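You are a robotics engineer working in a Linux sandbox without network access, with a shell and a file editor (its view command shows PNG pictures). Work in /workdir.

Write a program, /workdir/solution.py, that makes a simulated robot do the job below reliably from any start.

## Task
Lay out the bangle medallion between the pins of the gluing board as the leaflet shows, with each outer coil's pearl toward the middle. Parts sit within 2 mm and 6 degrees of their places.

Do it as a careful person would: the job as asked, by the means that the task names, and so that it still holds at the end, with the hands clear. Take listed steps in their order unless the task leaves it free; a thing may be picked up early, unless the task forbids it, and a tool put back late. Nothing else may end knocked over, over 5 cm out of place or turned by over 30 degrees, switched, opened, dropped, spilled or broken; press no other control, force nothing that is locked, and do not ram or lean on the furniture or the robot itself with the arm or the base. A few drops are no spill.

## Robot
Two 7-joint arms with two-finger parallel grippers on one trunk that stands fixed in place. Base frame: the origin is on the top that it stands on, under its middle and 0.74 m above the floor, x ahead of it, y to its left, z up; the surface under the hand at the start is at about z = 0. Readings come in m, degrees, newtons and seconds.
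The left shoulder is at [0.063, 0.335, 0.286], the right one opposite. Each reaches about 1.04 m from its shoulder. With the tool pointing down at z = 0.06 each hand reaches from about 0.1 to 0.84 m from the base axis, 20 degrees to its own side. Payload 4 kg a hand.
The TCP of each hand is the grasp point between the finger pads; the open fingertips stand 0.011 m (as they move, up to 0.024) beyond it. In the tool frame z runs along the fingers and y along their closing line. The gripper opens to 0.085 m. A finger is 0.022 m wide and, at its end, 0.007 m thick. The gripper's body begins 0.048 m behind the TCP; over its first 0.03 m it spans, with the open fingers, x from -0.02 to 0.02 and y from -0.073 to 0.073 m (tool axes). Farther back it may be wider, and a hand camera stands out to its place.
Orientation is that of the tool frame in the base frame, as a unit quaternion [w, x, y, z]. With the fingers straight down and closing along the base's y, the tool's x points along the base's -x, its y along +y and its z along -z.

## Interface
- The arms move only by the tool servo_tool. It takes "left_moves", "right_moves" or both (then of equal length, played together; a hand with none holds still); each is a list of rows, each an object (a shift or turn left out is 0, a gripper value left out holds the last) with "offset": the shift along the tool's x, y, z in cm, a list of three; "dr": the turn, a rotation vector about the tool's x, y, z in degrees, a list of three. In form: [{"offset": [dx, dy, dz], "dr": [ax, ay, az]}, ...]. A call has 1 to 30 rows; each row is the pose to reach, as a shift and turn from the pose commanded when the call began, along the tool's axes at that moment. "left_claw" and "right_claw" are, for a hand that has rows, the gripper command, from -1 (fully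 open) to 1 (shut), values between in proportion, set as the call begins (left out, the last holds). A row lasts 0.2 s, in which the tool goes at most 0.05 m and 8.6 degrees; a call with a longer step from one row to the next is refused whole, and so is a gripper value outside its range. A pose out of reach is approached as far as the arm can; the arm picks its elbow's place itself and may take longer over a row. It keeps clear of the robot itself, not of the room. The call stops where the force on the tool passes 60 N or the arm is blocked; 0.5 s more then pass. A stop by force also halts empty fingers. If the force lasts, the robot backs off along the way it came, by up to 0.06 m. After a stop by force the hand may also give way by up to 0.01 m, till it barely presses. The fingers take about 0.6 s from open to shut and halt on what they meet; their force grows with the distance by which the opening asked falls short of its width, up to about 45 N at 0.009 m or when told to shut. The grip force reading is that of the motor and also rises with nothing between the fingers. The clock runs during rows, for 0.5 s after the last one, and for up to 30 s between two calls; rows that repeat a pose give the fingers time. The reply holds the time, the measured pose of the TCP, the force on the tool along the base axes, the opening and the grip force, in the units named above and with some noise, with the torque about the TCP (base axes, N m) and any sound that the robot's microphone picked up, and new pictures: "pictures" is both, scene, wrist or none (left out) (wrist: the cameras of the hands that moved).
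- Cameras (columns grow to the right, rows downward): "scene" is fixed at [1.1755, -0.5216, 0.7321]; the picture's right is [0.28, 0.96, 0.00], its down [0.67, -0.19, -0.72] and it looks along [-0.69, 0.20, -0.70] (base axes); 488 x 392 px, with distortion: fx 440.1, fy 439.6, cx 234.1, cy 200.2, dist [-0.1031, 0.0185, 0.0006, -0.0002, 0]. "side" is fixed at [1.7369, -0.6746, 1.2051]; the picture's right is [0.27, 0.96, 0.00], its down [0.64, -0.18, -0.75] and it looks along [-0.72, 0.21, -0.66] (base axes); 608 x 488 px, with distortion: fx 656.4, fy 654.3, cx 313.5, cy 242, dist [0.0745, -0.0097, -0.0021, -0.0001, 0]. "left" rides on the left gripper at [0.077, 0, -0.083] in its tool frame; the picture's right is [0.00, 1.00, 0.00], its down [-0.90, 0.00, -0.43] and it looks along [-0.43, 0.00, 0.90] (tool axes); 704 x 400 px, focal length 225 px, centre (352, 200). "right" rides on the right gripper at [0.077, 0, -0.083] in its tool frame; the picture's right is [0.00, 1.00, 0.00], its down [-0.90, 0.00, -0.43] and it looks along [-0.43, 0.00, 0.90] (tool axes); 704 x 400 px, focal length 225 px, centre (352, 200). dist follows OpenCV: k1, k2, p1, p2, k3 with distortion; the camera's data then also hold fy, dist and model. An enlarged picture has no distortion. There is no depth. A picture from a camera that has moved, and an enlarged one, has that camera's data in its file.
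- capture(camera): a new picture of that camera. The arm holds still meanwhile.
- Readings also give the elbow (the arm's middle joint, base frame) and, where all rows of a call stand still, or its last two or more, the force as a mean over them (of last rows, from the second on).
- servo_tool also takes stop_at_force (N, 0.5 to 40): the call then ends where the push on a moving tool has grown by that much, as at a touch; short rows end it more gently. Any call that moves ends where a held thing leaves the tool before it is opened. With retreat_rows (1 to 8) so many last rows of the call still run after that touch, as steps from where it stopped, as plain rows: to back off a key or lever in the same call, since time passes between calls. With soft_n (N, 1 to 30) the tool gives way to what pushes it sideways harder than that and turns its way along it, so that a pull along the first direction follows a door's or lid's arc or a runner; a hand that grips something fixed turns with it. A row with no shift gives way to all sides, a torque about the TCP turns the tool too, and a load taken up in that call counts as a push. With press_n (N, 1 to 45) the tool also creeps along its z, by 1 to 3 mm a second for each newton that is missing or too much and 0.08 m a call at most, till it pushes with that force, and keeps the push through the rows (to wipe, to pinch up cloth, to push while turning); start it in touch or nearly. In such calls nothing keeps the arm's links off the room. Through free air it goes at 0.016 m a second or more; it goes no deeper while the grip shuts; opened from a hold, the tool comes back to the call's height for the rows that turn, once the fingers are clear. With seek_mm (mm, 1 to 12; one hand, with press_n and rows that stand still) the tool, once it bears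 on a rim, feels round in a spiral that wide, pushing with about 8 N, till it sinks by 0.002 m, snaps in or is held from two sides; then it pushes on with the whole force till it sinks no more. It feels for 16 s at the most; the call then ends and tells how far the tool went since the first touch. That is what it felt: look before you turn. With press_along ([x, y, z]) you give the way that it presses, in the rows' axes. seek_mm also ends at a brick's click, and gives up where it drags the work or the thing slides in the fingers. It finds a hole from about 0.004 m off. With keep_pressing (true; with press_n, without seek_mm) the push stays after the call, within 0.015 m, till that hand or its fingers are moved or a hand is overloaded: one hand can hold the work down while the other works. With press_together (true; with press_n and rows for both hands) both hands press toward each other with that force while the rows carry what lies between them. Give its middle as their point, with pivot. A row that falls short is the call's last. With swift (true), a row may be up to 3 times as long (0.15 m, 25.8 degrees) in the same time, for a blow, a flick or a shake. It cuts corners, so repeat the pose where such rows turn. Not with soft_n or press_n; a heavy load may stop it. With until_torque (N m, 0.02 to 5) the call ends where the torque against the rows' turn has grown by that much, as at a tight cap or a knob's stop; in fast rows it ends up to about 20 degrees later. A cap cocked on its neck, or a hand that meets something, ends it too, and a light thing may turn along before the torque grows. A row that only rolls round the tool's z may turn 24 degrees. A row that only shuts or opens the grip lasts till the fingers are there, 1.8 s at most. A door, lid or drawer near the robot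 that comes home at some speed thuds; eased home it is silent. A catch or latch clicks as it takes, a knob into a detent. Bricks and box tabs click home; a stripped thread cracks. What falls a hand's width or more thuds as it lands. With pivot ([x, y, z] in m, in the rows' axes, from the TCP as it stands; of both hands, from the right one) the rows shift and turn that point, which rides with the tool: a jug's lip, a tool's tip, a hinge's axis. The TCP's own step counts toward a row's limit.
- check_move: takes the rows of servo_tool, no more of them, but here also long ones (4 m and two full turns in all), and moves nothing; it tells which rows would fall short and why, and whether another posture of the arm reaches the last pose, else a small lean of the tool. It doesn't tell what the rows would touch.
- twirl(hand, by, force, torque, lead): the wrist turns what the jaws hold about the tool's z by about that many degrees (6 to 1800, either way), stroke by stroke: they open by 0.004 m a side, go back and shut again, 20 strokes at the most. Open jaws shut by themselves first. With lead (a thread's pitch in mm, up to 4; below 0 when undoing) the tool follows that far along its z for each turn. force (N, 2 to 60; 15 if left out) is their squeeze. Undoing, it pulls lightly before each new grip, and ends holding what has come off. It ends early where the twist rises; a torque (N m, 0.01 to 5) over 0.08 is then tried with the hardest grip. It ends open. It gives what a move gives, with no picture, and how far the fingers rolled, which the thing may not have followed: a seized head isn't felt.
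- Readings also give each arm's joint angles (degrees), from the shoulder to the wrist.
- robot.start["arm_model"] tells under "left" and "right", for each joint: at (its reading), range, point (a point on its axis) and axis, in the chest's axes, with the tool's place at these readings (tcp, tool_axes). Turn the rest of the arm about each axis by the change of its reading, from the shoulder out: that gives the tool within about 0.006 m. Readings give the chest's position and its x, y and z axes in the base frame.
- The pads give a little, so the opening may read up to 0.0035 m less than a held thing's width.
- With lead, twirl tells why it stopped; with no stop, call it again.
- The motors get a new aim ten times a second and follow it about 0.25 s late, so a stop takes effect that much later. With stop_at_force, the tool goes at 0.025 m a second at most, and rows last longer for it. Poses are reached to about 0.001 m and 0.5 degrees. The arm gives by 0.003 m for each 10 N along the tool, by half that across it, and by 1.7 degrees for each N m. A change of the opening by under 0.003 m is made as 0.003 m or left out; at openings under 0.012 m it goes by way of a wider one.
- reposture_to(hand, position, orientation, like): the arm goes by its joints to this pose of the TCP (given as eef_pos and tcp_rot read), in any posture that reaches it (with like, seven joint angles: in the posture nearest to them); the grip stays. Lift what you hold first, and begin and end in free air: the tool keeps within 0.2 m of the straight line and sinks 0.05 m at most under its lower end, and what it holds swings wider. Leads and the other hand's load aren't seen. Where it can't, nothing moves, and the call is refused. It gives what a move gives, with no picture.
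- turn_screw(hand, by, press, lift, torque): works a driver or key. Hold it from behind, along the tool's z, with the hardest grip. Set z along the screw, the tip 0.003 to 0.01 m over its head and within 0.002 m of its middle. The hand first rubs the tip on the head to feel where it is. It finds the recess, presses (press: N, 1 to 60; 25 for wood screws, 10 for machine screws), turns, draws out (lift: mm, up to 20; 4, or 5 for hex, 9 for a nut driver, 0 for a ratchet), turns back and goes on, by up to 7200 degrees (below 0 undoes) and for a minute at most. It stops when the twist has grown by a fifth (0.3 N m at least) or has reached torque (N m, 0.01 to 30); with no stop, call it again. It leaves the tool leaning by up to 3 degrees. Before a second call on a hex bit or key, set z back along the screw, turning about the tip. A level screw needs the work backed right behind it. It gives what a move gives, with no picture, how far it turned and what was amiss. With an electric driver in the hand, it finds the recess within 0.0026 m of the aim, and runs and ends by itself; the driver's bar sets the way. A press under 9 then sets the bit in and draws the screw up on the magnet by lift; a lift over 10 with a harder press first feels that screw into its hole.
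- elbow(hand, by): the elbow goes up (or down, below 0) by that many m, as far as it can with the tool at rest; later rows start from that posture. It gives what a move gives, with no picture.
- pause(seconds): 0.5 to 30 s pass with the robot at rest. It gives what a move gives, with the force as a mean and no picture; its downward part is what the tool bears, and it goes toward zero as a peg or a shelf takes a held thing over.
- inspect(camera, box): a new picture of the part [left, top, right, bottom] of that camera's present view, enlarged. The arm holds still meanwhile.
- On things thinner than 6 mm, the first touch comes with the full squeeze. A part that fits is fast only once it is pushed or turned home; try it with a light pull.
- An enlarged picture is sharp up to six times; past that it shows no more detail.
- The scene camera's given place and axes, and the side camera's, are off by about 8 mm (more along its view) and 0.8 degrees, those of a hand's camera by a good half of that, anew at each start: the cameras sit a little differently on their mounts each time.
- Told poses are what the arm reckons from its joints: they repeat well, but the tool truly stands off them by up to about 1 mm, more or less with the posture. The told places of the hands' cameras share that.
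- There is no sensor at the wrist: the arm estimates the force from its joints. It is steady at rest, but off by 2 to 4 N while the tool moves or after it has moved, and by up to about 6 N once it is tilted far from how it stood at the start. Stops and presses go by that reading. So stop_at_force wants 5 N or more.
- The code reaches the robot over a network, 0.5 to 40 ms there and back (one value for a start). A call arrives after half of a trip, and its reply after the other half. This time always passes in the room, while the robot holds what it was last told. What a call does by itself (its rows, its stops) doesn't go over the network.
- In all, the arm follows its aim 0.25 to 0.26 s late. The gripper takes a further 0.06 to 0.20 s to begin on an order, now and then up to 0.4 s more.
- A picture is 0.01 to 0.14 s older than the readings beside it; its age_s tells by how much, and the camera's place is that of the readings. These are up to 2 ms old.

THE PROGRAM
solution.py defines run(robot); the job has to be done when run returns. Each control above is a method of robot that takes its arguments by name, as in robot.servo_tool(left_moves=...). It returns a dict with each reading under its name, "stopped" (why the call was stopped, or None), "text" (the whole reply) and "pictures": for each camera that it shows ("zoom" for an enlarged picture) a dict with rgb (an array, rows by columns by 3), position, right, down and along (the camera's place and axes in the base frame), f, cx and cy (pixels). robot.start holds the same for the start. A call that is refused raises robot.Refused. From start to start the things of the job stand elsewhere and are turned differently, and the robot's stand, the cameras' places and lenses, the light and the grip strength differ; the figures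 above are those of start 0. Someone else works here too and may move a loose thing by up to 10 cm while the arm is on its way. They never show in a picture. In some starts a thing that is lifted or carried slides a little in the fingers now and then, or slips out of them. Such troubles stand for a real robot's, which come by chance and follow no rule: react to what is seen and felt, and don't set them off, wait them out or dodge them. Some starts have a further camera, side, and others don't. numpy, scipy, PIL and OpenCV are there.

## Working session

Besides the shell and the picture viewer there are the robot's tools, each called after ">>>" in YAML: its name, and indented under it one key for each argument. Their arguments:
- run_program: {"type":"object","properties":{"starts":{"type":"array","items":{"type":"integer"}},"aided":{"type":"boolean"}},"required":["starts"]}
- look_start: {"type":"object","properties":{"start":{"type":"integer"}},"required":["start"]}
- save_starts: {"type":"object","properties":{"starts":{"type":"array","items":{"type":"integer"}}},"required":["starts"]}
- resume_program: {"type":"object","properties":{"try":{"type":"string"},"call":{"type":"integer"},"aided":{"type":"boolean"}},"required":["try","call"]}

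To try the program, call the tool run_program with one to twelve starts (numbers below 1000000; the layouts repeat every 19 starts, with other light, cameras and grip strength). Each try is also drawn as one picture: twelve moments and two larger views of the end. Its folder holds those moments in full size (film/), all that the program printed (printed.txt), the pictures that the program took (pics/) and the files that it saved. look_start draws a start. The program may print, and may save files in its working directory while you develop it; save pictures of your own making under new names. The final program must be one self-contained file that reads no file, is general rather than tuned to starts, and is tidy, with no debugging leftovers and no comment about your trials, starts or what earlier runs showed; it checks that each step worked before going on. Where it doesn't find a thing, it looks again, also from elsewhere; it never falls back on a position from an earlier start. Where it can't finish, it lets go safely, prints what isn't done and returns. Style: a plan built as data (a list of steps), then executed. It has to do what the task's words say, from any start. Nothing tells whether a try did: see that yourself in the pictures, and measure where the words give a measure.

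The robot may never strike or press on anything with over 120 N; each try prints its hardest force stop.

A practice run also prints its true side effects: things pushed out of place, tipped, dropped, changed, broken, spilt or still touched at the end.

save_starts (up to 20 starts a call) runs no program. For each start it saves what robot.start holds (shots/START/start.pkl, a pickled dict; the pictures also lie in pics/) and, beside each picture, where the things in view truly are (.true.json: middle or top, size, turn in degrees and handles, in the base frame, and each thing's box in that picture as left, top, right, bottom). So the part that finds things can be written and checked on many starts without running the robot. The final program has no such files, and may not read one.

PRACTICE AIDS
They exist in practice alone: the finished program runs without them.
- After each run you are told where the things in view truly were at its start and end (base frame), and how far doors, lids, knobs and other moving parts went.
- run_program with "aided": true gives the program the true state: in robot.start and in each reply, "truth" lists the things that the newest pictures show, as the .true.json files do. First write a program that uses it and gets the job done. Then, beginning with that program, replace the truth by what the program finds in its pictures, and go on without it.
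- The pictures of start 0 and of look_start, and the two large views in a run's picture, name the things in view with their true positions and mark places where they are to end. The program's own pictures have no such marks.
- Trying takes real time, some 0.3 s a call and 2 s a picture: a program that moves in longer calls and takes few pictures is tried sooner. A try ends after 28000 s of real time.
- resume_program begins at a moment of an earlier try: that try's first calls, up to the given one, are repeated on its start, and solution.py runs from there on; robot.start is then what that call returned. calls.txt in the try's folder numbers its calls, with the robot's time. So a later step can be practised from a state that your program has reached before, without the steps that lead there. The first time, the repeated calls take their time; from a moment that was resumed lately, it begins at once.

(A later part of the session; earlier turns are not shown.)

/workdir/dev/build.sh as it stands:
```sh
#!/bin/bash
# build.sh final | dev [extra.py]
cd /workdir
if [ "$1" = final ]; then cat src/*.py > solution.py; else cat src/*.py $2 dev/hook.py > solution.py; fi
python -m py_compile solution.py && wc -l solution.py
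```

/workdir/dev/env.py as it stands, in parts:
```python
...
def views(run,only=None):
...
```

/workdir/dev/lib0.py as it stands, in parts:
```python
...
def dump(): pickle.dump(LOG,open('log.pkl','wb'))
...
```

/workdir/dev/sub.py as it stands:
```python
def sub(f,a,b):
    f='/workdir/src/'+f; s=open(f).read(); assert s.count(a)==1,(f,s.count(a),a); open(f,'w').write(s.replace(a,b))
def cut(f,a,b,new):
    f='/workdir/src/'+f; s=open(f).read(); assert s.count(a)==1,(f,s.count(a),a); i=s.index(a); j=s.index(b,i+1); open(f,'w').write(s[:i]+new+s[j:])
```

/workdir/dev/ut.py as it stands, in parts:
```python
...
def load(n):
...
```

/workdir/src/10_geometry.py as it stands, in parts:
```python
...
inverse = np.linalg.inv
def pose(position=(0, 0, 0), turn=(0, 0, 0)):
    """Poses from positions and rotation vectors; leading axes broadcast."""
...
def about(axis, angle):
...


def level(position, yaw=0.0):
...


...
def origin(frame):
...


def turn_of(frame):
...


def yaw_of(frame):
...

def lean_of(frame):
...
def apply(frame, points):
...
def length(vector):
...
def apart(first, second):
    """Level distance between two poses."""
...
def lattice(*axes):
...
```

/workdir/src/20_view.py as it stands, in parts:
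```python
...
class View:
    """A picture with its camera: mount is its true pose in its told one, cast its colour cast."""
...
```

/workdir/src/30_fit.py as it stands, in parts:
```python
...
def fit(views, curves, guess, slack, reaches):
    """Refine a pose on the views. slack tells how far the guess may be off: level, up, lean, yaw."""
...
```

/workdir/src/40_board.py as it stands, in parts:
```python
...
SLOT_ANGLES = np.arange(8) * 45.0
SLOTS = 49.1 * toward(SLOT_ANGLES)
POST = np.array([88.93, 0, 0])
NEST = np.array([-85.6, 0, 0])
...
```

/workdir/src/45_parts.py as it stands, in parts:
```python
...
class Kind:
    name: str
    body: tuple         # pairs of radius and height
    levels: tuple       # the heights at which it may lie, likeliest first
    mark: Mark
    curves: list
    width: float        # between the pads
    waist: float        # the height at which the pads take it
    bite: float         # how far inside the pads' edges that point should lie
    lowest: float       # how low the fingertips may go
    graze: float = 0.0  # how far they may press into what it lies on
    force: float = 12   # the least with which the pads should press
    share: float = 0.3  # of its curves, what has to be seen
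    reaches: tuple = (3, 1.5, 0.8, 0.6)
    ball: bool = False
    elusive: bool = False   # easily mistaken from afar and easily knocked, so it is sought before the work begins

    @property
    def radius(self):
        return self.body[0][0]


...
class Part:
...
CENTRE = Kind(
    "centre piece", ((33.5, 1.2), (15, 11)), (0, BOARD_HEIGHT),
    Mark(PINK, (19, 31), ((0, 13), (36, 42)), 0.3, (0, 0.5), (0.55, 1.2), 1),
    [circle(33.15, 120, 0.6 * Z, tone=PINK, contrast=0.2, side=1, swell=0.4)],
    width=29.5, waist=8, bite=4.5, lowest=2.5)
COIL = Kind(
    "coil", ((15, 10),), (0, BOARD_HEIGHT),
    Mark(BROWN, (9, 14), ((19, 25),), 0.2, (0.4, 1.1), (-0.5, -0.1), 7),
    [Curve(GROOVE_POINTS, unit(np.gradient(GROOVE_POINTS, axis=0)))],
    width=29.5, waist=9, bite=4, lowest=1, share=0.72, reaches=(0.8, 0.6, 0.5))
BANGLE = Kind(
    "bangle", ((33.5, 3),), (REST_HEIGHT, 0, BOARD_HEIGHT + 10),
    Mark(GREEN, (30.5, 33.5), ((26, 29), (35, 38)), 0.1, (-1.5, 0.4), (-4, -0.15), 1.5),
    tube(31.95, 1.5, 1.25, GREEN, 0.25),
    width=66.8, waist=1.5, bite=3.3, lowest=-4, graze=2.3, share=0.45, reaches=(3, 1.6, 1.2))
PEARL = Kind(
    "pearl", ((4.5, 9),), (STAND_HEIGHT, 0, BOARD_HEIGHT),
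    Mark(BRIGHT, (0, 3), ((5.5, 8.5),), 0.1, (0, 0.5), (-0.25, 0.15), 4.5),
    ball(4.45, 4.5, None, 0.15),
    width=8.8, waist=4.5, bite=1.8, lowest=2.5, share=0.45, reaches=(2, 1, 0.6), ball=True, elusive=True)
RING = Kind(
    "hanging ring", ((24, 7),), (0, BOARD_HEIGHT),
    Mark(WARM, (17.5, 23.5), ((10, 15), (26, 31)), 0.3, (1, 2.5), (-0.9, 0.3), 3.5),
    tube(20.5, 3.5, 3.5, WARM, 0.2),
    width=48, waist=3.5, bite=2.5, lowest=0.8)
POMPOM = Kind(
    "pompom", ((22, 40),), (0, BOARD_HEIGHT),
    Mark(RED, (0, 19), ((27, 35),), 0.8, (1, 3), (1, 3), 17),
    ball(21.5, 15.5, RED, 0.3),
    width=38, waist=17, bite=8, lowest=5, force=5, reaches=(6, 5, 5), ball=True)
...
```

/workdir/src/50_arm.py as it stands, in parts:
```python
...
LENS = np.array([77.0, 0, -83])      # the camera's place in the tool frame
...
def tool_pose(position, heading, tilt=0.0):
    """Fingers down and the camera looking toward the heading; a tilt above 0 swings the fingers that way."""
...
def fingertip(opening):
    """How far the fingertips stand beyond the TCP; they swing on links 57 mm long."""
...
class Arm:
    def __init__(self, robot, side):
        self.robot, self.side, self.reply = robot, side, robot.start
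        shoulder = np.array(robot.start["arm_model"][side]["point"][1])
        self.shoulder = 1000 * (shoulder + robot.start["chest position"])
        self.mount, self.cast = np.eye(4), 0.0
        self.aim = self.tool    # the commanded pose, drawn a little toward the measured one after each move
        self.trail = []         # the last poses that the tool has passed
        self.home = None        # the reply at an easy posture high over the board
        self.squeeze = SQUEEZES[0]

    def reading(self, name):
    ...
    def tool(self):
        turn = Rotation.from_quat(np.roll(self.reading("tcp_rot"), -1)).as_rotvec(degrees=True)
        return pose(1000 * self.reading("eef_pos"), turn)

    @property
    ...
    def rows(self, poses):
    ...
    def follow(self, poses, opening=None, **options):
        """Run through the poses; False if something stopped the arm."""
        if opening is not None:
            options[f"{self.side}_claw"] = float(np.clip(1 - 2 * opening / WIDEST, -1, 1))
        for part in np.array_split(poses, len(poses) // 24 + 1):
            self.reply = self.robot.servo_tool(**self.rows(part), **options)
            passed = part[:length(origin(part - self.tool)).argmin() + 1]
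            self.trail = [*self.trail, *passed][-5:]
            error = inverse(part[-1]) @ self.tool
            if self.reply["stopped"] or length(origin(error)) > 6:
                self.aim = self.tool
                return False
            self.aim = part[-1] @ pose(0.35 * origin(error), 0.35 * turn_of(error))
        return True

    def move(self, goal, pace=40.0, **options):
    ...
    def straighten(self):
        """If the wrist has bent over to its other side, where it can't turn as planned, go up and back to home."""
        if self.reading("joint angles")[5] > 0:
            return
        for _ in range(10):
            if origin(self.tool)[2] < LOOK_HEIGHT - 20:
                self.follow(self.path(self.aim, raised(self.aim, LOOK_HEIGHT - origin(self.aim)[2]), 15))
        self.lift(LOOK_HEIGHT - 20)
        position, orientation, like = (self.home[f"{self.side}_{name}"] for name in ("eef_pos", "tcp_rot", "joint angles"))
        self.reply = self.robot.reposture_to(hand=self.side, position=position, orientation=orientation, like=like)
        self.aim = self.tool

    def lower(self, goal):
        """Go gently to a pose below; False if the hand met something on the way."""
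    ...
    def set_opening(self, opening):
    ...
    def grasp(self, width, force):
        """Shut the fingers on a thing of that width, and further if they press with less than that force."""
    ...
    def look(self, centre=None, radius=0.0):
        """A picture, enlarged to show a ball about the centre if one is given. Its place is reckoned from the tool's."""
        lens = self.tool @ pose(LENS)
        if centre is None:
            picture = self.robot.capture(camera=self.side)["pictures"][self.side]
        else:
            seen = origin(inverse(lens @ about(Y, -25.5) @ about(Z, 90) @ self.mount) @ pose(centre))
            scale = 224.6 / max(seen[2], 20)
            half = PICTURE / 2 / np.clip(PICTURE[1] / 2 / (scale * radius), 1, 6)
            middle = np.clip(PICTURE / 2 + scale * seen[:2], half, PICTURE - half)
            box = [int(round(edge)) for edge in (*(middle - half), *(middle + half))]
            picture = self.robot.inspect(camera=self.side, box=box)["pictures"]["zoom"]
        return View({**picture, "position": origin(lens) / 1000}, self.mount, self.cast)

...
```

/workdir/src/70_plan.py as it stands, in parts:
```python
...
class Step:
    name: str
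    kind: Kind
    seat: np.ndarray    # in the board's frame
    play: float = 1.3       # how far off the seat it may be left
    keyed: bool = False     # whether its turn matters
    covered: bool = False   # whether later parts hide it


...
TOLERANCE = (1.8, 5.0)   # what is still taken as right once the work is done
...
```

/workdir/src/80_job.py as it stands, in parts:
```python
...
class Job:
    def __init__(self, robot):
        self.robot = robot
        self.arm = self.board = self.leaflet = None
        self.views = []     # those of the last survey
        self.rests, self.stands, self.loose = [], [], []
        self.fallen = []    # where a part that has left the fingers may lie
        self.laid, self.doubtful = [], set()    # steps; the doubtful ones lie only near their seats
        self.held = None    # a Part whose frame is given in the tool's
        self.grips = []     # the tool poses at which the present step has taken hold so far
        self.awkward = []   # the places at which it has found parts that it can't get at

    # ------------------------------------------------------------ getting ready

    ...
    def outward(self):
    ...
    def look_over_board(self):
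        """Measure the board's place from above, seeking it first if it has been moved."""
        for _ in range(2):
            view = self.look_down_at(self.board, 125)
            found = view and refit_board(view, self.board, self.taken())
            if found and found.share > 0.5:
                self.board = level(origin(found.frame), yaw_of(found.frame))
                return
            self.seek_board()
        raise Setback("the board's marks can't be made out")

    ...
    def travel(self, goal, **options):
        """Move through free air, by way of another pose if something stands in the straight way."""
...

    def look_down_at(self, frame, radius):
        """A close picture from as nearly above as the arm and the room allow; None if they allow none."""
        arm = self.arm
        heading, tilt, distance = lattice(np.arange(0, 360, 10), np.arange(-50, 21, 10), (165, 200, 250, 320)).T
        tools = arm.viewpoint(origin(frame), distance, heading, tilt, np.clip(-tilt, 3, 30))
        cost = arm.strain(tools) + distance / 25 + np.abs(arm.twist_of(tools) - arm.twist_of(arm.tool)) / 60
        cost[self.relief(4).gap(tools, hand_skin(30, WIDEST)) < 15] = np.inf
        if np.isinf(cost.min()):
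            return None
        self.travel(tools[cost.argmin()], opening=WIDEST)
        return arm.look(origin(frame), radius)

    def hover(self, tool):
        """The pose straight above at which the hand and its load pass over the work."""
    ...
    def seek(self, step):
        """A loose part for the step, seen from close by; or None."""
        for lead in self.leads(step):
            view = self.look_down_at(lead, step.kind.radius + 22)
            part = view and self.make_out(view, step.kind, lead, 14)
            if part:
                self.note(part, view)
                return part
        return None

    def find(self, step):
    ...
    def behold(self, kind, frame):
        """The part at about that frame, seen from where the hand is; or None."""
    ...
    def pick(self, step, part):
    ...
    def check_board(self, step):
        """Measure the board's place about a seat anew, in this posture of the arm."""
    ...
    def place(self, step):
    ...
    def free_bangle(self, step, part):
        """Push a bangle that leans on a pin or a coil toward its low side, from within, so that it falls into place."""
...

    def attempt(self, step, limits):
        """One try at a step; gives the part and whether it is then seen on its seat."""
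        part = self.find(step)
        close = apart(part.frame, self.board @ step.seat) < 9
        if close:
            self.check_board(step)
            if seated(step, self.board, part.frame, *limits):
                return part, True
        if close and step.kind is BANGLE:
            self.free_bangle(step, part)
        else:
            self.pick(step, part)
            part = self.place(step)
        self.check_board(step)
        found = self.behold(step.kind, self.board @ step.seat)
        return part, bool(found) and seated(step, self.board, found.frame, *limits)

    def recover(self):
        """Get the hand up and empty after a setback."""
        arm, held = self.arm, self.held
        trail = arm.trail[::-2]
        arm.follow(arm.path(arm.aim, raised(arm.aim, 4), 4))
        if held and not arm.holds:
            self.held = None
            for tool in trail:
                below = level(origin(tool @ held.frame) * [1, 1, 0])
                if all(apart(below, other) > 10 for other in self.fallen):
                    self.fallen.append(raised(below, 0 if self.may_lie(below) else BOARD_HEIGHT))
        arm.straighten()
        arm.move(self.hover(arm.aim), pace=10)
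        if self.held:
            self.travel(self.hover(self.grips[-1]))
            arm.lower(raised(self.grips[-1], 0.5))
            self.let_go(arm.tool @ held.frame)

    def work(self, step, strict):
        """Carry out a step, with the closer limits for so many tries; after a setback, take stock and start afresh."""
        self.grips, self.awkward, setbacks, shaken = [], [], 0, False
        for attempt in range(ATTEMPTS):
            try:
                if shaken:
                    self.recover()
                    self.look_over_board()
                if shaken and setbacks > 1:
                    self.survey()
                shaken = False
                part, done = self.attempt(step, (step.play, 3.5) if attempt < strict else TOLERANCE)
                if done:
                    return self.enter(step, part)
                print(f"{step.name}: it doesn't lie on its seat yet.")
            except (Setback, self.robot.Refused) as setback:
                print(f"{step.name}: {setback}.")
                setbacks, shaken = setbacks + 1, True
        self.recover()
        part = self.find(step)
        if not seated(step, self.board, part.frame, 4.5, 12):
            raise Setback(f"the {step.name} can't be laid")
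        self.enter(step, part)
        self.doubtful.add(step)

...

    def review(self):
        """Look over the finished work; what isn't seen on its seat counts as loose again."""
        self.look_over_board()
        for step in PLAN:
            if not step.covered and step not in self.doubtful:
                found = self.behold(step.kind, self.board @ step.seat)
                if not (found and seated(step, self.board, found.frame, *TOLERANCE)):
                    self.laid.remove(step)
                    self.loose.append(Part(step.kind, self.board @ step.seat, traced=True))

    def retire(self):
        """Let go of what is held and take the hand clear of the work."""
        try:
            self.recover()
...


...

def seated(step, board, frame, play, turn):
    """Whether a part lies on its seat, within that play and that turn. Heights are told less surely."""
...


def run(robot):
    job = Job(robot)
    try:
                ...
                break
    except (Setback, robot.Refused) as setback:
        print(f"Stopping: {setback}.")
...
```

```bash
cd /workdir/dev; cat > t58.py <<'EOF'
from env import *
def told(run):
    d=run
    fs=sorted((f for f in glob.glob(d+'/pics/*.json') if not f.split('/')[-1].startswith('000') and 'true' not in f),key=lambda f:int(f.split('/')[-1].split('_')[0]))
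    E=pickle.load(open(d+'/views.pkl','rb')); return E,[json.load(open(f)) for f in fs]
for r in sorted(glob.glob('/workdir/runs/020_*')):
    E,J=told(r)
    o=np.array([origin(inverse(e['tool'])@pose(1000*np.array(j['position'])))-LENS for e,j in zip(E,J)])
    b=np.array([1000*np.array(j['position'])-origin(e['told']) for e,j in zip(E,J)])
    rot=np.array([turn_of(inverse(e['tool']@about(Y,-25.5)@about(Z,90))@e['told']) for e in E])
    dr=np.array([1000*(np.array(J[n]['position'])-J[n-1]['position']) for n in range(1,len(E)) if np.allclose(E[n]['tool'],E[n-1]['tool']) and E[n-1]['tag']!='review'])
    s0=json.load(open(r+'/pics/000_%s.json'%E[0]['side'])) if glob.glob(r+'/pics/000_%s.json'%E[0]['side']) else None
    print(r[-7:],'tool: mean',o.mean(0),'sd',o.std(0),'base mean',b.mean(0),'sd',b.std(0),'rot',rot.mean(0),rot.std(0),'drift',np.percentile(length(dr),[50,90,100]))
EOF
python t58.py; python - <<'EOF'
import pickle,numpy as np,glob
from scipy.spatial.transform import Rotation as R
for s in range(0,19,3):
    d=pickle.load(open(f'/workdir/shots/{s}/start.pkl','rb'))
    for side in ('left','right'):
        r=R.from_quat(np.roll(d[side+'_tcp_rot'],-1)); print(s,side,(1000*r.inv().apply(np.array(d['pictures'][side]['position'])-d[side+'_eef_pos'])).round(2),end=' | ')
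    print()
EOF
```

```text
start11 tool: mean [-0.8   0.44  0.37] sd [0.68 0.49 0.19] base mean [-0.94 -0.74 -0.37] sd [0.23 0.23 0.19] rot [ 0.03 -0.01  0.01] [0.06 0.05 0.05] drift [0.14 0.34 1.54]
start12 tool: mean [-0.62 -0.4   0.38] sd [0.5  0.67 0.23] base mean [-0.9   0.55 -0.38] sd [0.27 0.26 0.22] rot [-0.03  0.01  0.07] [0.08 0.07 0.06] drift [0.14 0.37 1.27]
start13 tool: mean [0.53 0.42 0.42] sd [0.52 0.8  0.25] base mean [ 0.85 -0.76 -0.42] sd [0.22 0.18 0.23] rot [-0.02  0.01 -0.03] [0.09 0.04 0.05] drift [0.14 0.46 1.28]
start15 tool: mean [-0.57  0.19  0.25] sd [0.5  0.46 0.21] base mean [-0.83 -0.3  -0.24] sd [0.16 0.21 0.2 ] rot [-0.01 -0.01 -0.04] [0.06 0.05 0.05] drift [0.1  0.27 0.67]
start16 tool: mean [ 0.53 -0.2   0.36] sd [0.42 0.75 0.22] base mean [ 0.9  -0.41 -0.36] sd [0.21 0.2  0.2 ] rot [-0.02  0.05  0.01] [0.08 0.07 0.06] drift [0.14 0.43 0.99]
_start2 tool: mean [-0.76  0.04  0.44] sd [0.51 0.82 0.21] base mean [-1.15  0.3  -0.45] sd [0.2  0.24 0.18] rot [-0.02  0.   -0.05] [0.08 0.07 0.06] drift [0.1  0.37 0.96]
start24 tool: mean [ 0.12 -0.12 -0.25] sd [0.29 0.36 0.2 ] base mean [0.24 0.28 0.25] sd [0.2  0.27 0.19] rot [ 0.04 -0.01 -0.02] [0.06 0.06 0.06] drift [0.14 0.49 1.1 ]
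start27 tool: mean [ 0.22  0.11 -0.12] sd [0.3  0.32 0.26] base mean [ 0.35 -0.12  0.12] sd [0.21 0.26 0.26] rot [ 0.    0.   -0.05] [0.07 0.06 0.05] drift [0.14 0.41 0.75]
start36 tool: mean [-0.33  0.78  0.36] sd [0.76 0.54 0.24] base mean [ 0.04 -1.2  -0.36] sd [0.29 0.23 0.23] rot [ 0.08 -0.04  0.08] [0.08 0.09 0.06] drift [0.14 0.4  0.77]
start37 tool: mean [-0.25  0.23 -0.11] sd [0.29 0.29 0.23] base mean [-0.31 -0.21  0.11] sd [0.29 0.23 0.23] rot [ 0.06  0.01 -0.02] [0.09 0.08 0.06] drift [0.14 0.47 0.68]
_start4 tool: mean [-0.33 -0.66  0.31] sd [0.63 0.63 0.25] base mean [-0.58  0.96 -0.31] sd [0.21 0.18 0.24] rot [ 0.11 -0.02 -0.  ] [0.1  0.09 0.06] drift [0.14 0.35 1.08]
_start7 tool: mean [-0.22  0.73  0.49] sd [0.78 0.47 0.27] base mean [-0.68 -0.91 -0.48] sd [0.24 0.25 0.28] rot [0.01 0.01 0.03] [0.09 0.06 0.05] drift [0.1  0.43 1.22]
0 left [ 77.07   0.55 -83.05] | 0 right [ 77.8    0.26 -82.6 ] | 
3 left [ 76.9  -0.5 -83.1] | 3 right [ 75.9   -0.35 -82.6 ] | 
6 left [ 7.663e+01 -6.000e-02 -8.319e+01] | 6 right [ 76.2   0.7 -82.6] | 
9 left [ 7.71e+01 -5.00e-02 -8.35e+01] | 9 right [ 77.1  -1.1 -82.8] | 
12 left [ 74.8   0.4 -78.6] | 12 right [ 77.8   0.6 -82.6] | 
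15 left [ 7.67e+01  3.00e-02 -8.31e+01] | 15 right [ 77.7  -0.4 -82.7] | 
18 left [ 76.7    0.17 -83.5 ] | 18 right [ 77.1   0.8 -82.6] | 
```

```bash
cd /workdir/dev; cat > t59.py <<'EOF'
from env import *
out=[]
for r in sorted(x.split('/')[-1] for x in glob.glob('/workdir/runs/020_*')):
    V=views(r,lambda n,e:e['step'].startswith(('bangle','review')) and e['tag'] in('attempt','look_down_at','review') and any(f['kind']=='bangle' and f['frame'] is not None for f in e['fits']))
    for n,v in enumerate(V):
        if not v: continue
        b=v.e['board']; f=v.e['fits'][0]; g=level(origin(f['guess']))
        if apart(g,b)>9: continue
        T=[t for t in v.e['truth'] if t['name']=='thin bangle' and length(1000*np.array(t['centre'][:2])-origin(b)[:2])<12]
        if not T: continue
        t=max(T,key=lambda t:t['centre'][2])
        rf=lambda s,l: fit([v],BANGLE.curves,s,(3,3,l,.01),BANGLE.reaches)
        st=g@pose(lattice([-4,0,4],[-4,0,4],[0]))
        a=max((rf(s,8) for s in st),key=lambda o:o.count); p=rf(level(origin(a.frame)),.01); q=max((rf(s,.01) for s in st),key=lambda o:o.count)
        out.append((v.tag[:4],len(T),t['tilt'],lean_of(a.frame),p.count/a.count,q.count/a.count,origin(a.frame)[2]+1.5-1000*t['centre'][2],origin(p.frame)[2]+1.5-1000*t['centre'][2],1000*t['centre'][2]-20.7-3*(len(T)-1)))
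pickle.dump(out,open('bl.pkl','wb'))
for tag in ('atte','look','revi'):
    print(tag)
    print('  leaning:',' | '.join('n%d t%d l%.0f r%.2f/%.2f z%.1f/%.1f up%.1f'%o[1:] for o in out if o[0]==tag and (o[2]>1 or o[8]>1.2)))
    F=np.array([o[1:] for o in out if o[0]==tag and not(o[2]>1 or o[8]>1.2)])
    for k in (1,2,3):
        G=F[F[:,0]==k]
        if len(G): print('  flat n',k,len(G),'lean max %.1f'%G[:,2].max(),'ratio min',np.sort(G[:,3])[:3],np.sort(G[:,4])[:3],'z %.2f sd %.2f max %.1f'%(G[:,6].mean(),G[:,6].std(),G[:,6].max()))
EOF
python t59.py
```

```text
atte
  leaning: n1 t8 l8 r0.53/0.53 z0.4/-4.3 up4.3 | n1 t10 l10 r0.34/0.52 z-0.3/-2.2 up5.3 | n2 t5 l3 r1.01/0.99 z-0.8/0.8 up3.3 | n3 t3 l2 r0.94/0.93 z0.2/0.6 up1.3 | n1 t8 l8 r0.35/0.44 z0.2/-3.7 up4.3 | n1 t9 l9 r0.30/0.45 z1.0/0.7 up5.3 | n2 t7 l7 r0.49/0.85 z0.4/-0.0 up3.3 | n1 t10 l10 r0.38/0.47 z0.6/-3.5 up5.3 | n2 t5 l6 r0.71/0.77 z-0.4/-0.1 up3.3 | n1 t9 l8 r0.35/0.57 z-0.4/-4.1 up5.3 | n1 t8 l8 r0.38/0.58 z0.4/-2.9 up4.3 | n1 t10 l10 r0.42/0.56 z0.1/-0.2 up5.3 | n2 t5 l5 r0.45/0.64 z-0.5/-2.9 up3.3 | n1 t10 l10 r0.31/0.53 z0.3/-2.1 up5.3 | n3 t3 l3 r0.97/0.98 z-0.1/1.3 up2.3 | n3 t3 l2 r0.95/0.98 z0.2/0.7 up2.3 | n1 t9 l9 r0.39/0.68 z0.2/1.6 up5.3 | n1 t8 l8 r0.49/0.64 z0.6/-1.9 up4.3
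  flat n 1 12 lean max 1.7 ratio min [0.93 0.94 0.94] [0.94 0.95 0.96] z -0.01 sd 0.46 max 0.7
  flat n 2 13 lean max 1.9 ratio min [0.98 0.99 1.  ] [0.98 0.99 1.  ] z -0.43 sd 1.06 max 0.5
  flat n 3 13 lean max 4.1 ratio min [0.93 0.96 0.96] [0.92 0.97 0.98] z -0.09 sd 0.30 max 0.3
look
  leaning: n1 t8 l7 r0.98/0.99 z0.5/0.0 up4.3 | n1 t10 l10 r0.98/1.00 z-0.6/-1.4 up5.3 | n2 t5 l6 r0.99/1.00 z0.3/-0.0 up3.3 | n3 t3 l9 r1.03/0.99 z1.0/0.5 up1.3 | n3 t3 l7 r1.07/1.07 z0.9/0.5 up1.3 | n1 t8 l8 r1.01/1.01 z0.4/-0.6 up4.3 | n1 t9 l12 r0.99/1.01 z0.1/0.0 up5.3 | n2 t7 l8 r1.09/1.03 z1.6/0.5 up3.3 | n1 t10 l10 r0.89/0.92 z0.7/-0.7 up5.3 | n2 t5 l7 r1.00/1.00 z0.8/0.0 up3.3 | n1 t9 l8 r1.01/1.02 z-0.1/-0.9 up5.3 | n1 t8 l8 r0.98/0.99 z0.3/-0.9 up4.3 | n1 t10 l9 r0.96/0.98 z0.1/-0.7 up5.3 | n2 t5 l11 r1.01/1.02 z-0.4/-1.0 up3.3 | n1 t10 l10 r0.99/0.99 z0.9/0.1 up5.3 | n3 t3 l3 r0.99/0.99 z1.2/1.0 up2.3 | n3 t3 l3 r0.99/0.98 z0.8/0.6 up2.3 | n1 t9 l1 r0.99/1.01 z-0.8/-0.7 up5.3 | n1 t8 l7 r0.97/0.97 z-0.3/-0.7 up4.3
  flat n 1 1 lean max 1.5 ratio min [1.] [1.01] z 0.28 sd 0.00 max 0.3
  flat n 2 2 lean max 6.4 ratio min [0.97 0.99] [0.99 0.99] z -0.07 sd 0.42 max 0.4
  flat n 3 6 lean max 8.4 ratio min [0.77 0.85 0.98] [0.9  0.96 0.99] z 0.38 sd 0.84 max 1.2
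revi
  leaning: n3 t3 l14 r1.09/1.12 z-1.6/0.7 up1.3
  flat n 3 22 lean max 15.5 ratio min [0.86 0.88 0.93] [0.87 0.9  0.96] z -0.25 sd 1.33 max 0.7
```

```bash
cd /workdir/dev; cat > e.py <<'EOF'
from sub import *
# creep
sub('50_arm.py','''        self.robot, self.side, self.reply = robot, side, robot.start
''','''        self.robot, self.side, self.reply = robot, side, robot.start
        self.creep = []         # the camera's told places since that reply; they show how the arm has crept
''')
sub('50_arm.py','''        return pose(1000 * self.reading("eef_pos"), turn)
''','''        return pose(1000 * self.reading("eef_pos") + (self.creep[-1] - self.creep[0] if self.creep else 0), turn)
''')
sub('50_arm.py','''            self.reply = self.robot.servo_tool(**self.rows(part), **options)
''','''            self.reply, self.creep = self.robot.servo_tool(**self.rows(part), **options), []
''')
sub('50_arm.py','''        self.reply = self.robot.reposture_to(hand=self.side, position=position, orientation=orientation, like=like)
        self.aim = self.tool
''','''        self.reply = self.robot.reposture_to(hand=self.side, position=position, orientation=orientation, like=like)
        self.creep = []
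        self.aim = self.tool
''')
sub('50_arm.py','''        lens = self.tool @ pose(LENS)
        if centre is None:''','''        if centre is None:''')
sub('50_arm.py','''origin(inverse(lens @ about(Y, -25.5) @ about(Z, 90) @ self.mount) @ pose(centre))''','''origin(inverse(self.tool @ pose(LENS, -25.5 * Y) @ about(Z, 90) @ self.mount) @ pose(centre))''')
sub('50_arm.py','''        return View({**picture, "position": origin(lens) / 1000}, self.mount, self.cast)''','''        self.creep.append(1000 * np.array(picture["position"]))
        return View({**picture, "position": origin(self.tool @ pose(LENS)) / 1000}, self.mount, self.cast)''')
# slant
sub('45_parts.py','''    ball: bool = False
''','''    slant: float = 3    # the angle from above at which it is best measured
    ball: bool = False
''')
sub('45_parts.py','''share=0.45, reaches=(3, 1.6, 1.2))''','''share=0.45, reaches=(3, 1.6, 1.2), slant=25)''')
sub('80_job.py','''    def look_down_at(self, frame, radius):
        """A close picture from as nearly above as the arm and the room allow; None if they allow none."""''','''    def look_down_at(self, frame, radius, slant=3):
        """A close picture from as near that slant as the arm and the room allow; None if they allow none."""''')
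sub('80_job.py','''np.clip(-tilt, 3, 30))''','''np.clip(slant - tilt, 3, 30))''')
sub('80_job.py','''self.look_down_at(lead, step.kind.radius + 22)''','''self.look_down_at(lead, step.kind.radius + 22, step.kind.slant)''')
# plan
cut('70_plan.py','    play: float = 1.3','ATTEMPTS','''    play: float             # how far it may be seen to lie beside its seat
    rise: float = 2.0       # and how far over or under it
    keyed: bool = False     # whether its turn matters
    pinched: bool = False   # whether it is centred with the fingers once it is down
    covered: bool = False   # whether later parts hide it


DISC = CENTRE.body[0][1]
BANGLE_ROOM = 0.4       # the coils go this far outward, so that the bangles pass them freely
PLAN = [
    Step("centre piece", CENTRE, pose(), play=1.0, covered=True),
    *(Step(f"coil {n + 1}", COIL, level(SLOTS[n], SLOT_ANGLES[n] + 180) @ pose(-BANGLE_ROOM * X), play=1.0, keyed=True)
      for n in range(8)),
    *(Step(f"bangle {n + 1}", BANGLE, pose((DISC + 3 * n) * Z), play=1.8, rise=1.2, covered=n < 2) for n in range(3)),
    Step("pearl", PEARL, pose(DISC * Z), play=1.9),
    Step("hanging ring", RING, pose(POST), play=1.6),
    Step("pompom", POMPOM, pose(NEST), play=1.8, pinched=True),
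]
LENIENCE = 0.6          # added to those limits once a step has had its strict tries
''')
cut('80_job.py','    def attempt(self, step, limits):','    def recover(','''    def pinch(self, step):
        """Shut the fingers about the seat from two sides; that centres a fluffy part better than sight can."""
        arm, kind = self.arm, step.kind

        def around(turn):
            middle = origin(self.board @ step.seat) + (kind.waist - 5 + fingertip(kind.width)) * Z
            tools = tool_pose(middle, self.outward() + turn)
            return tools

        for turn in (135, 225):
            self.travel(self.hover(around(turn)), opening=kind.width + 24)
            self.check_board(step)
            if arm.lower(around(turn)):
                arm.grasp(kind.width, kind.force)
                arm.set_opening(kind.width + 14)
            arm.move(self.hover(arm.aim), pace=8)

    def attempt(self, step, lenience):
        """One try at a step; gives the part and whether it is then seen on its seat."""
        part = self.find(step)
        close = apart(part.frame, self.board @ step.seat) < 9
        if close:
            self.check_board(step)
            if seated(step, self.board, part.frame, lenience):
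                return part, True
        self.handled = True
        if close and step.kind is BANGLE:
            self.free_bangle(step, part)
        elif not (close and step.pinched):
            self.pick(step, part)
            part = self.place(step)
        if step.pinched:
            self.pinch(step)
        self.check_board(step)
        found = self.behold(step.kind, self.board @ step.seat)
        return part, bool(found) and seated(step, self.board, found.frame, lenience)

''')
sub('80_job.py','''            tools = tool_pose(middle, self.outward() + turn)
            return tools
''','''            return tool_pose(middle, self.outward() + turn)
''')
sub('80_job.py','''self.attempt(step, (step.play, 3.5) if attempt < strict else TOLERANCE)''','''self.attempt(step, 0 if attempt < strict else LENIENCE)''')
sub('80_job.py','''part.frame, 4.5, 12):''','''part.frame, 3):''')
cut('80_job.py','    def review(self):','    def retire(','''    def review(self):
        """Look at each part again and put it right if need be; whether all could be left as it was."""
        self.handled = False
        self.look_over_board()
        for step in PLAN:
            if not step.covered and step not in self.doubtful:
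                self.laid.remove(step)
                self.loose.append(Part(step.kind, self.board @ step.seat, traced=True))
                self.work(step, strict=0)
        return not self.handled

''')
sub('80_job.py','''        self.awkward = []   # the places at which it has found parts that it can't get at
''','''        self.awkward = []   # the places at which it has found parts that it can't get at
        self.handled = False    # whether a part has been moved since the review began
''')
cut('80_job.py','def seated(','def run(','''def seated(step, board, frame, lenience):
    """Whether a part lies on its seat, within the step's limits widened by the lenience."""
    miss = inverse(board @ step.seat) @ frame
    return (apart(miss, pose()) < step.play + lenience and abs(origin(miss)[2]) < step.rise + lenience
            and max(lean_of(miss) - 1, abs(yaw_of(miss)) * step.keyed) < 3.5 + 2.5 * lenience)


''')
cut('80_job.py','        for _ in range(2):\n            job.review()','    except (Setback, robot','''        for _ in range(2):
            if job.review():
                break
''')
EOF
python e.py; ./build.sh dev; sed -n '/^def run/,$p' ../src/80_job.py
```

```text
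1514 solution.py
def run(robot):
    job = Job(robot)
    try:
        job.prepare()
        for step in PLAN:
            if step.kind.elusive:
                job.seek(step)
        for step in PLAN:
            job.work(step, strict=3)
        for _ in range(2):
            if job.review():
                break
    except (Setback, robot.Refused) as setback:
        print(f"Stopping: {setback}.")
    job.retire()
    left = [step.name for step in PLAN if step not in job.laid or step in job.doubtful]
    print(f"Not done, or not seen to be: {', '.join(left)}." if left else "The medallion is laid out.")
```

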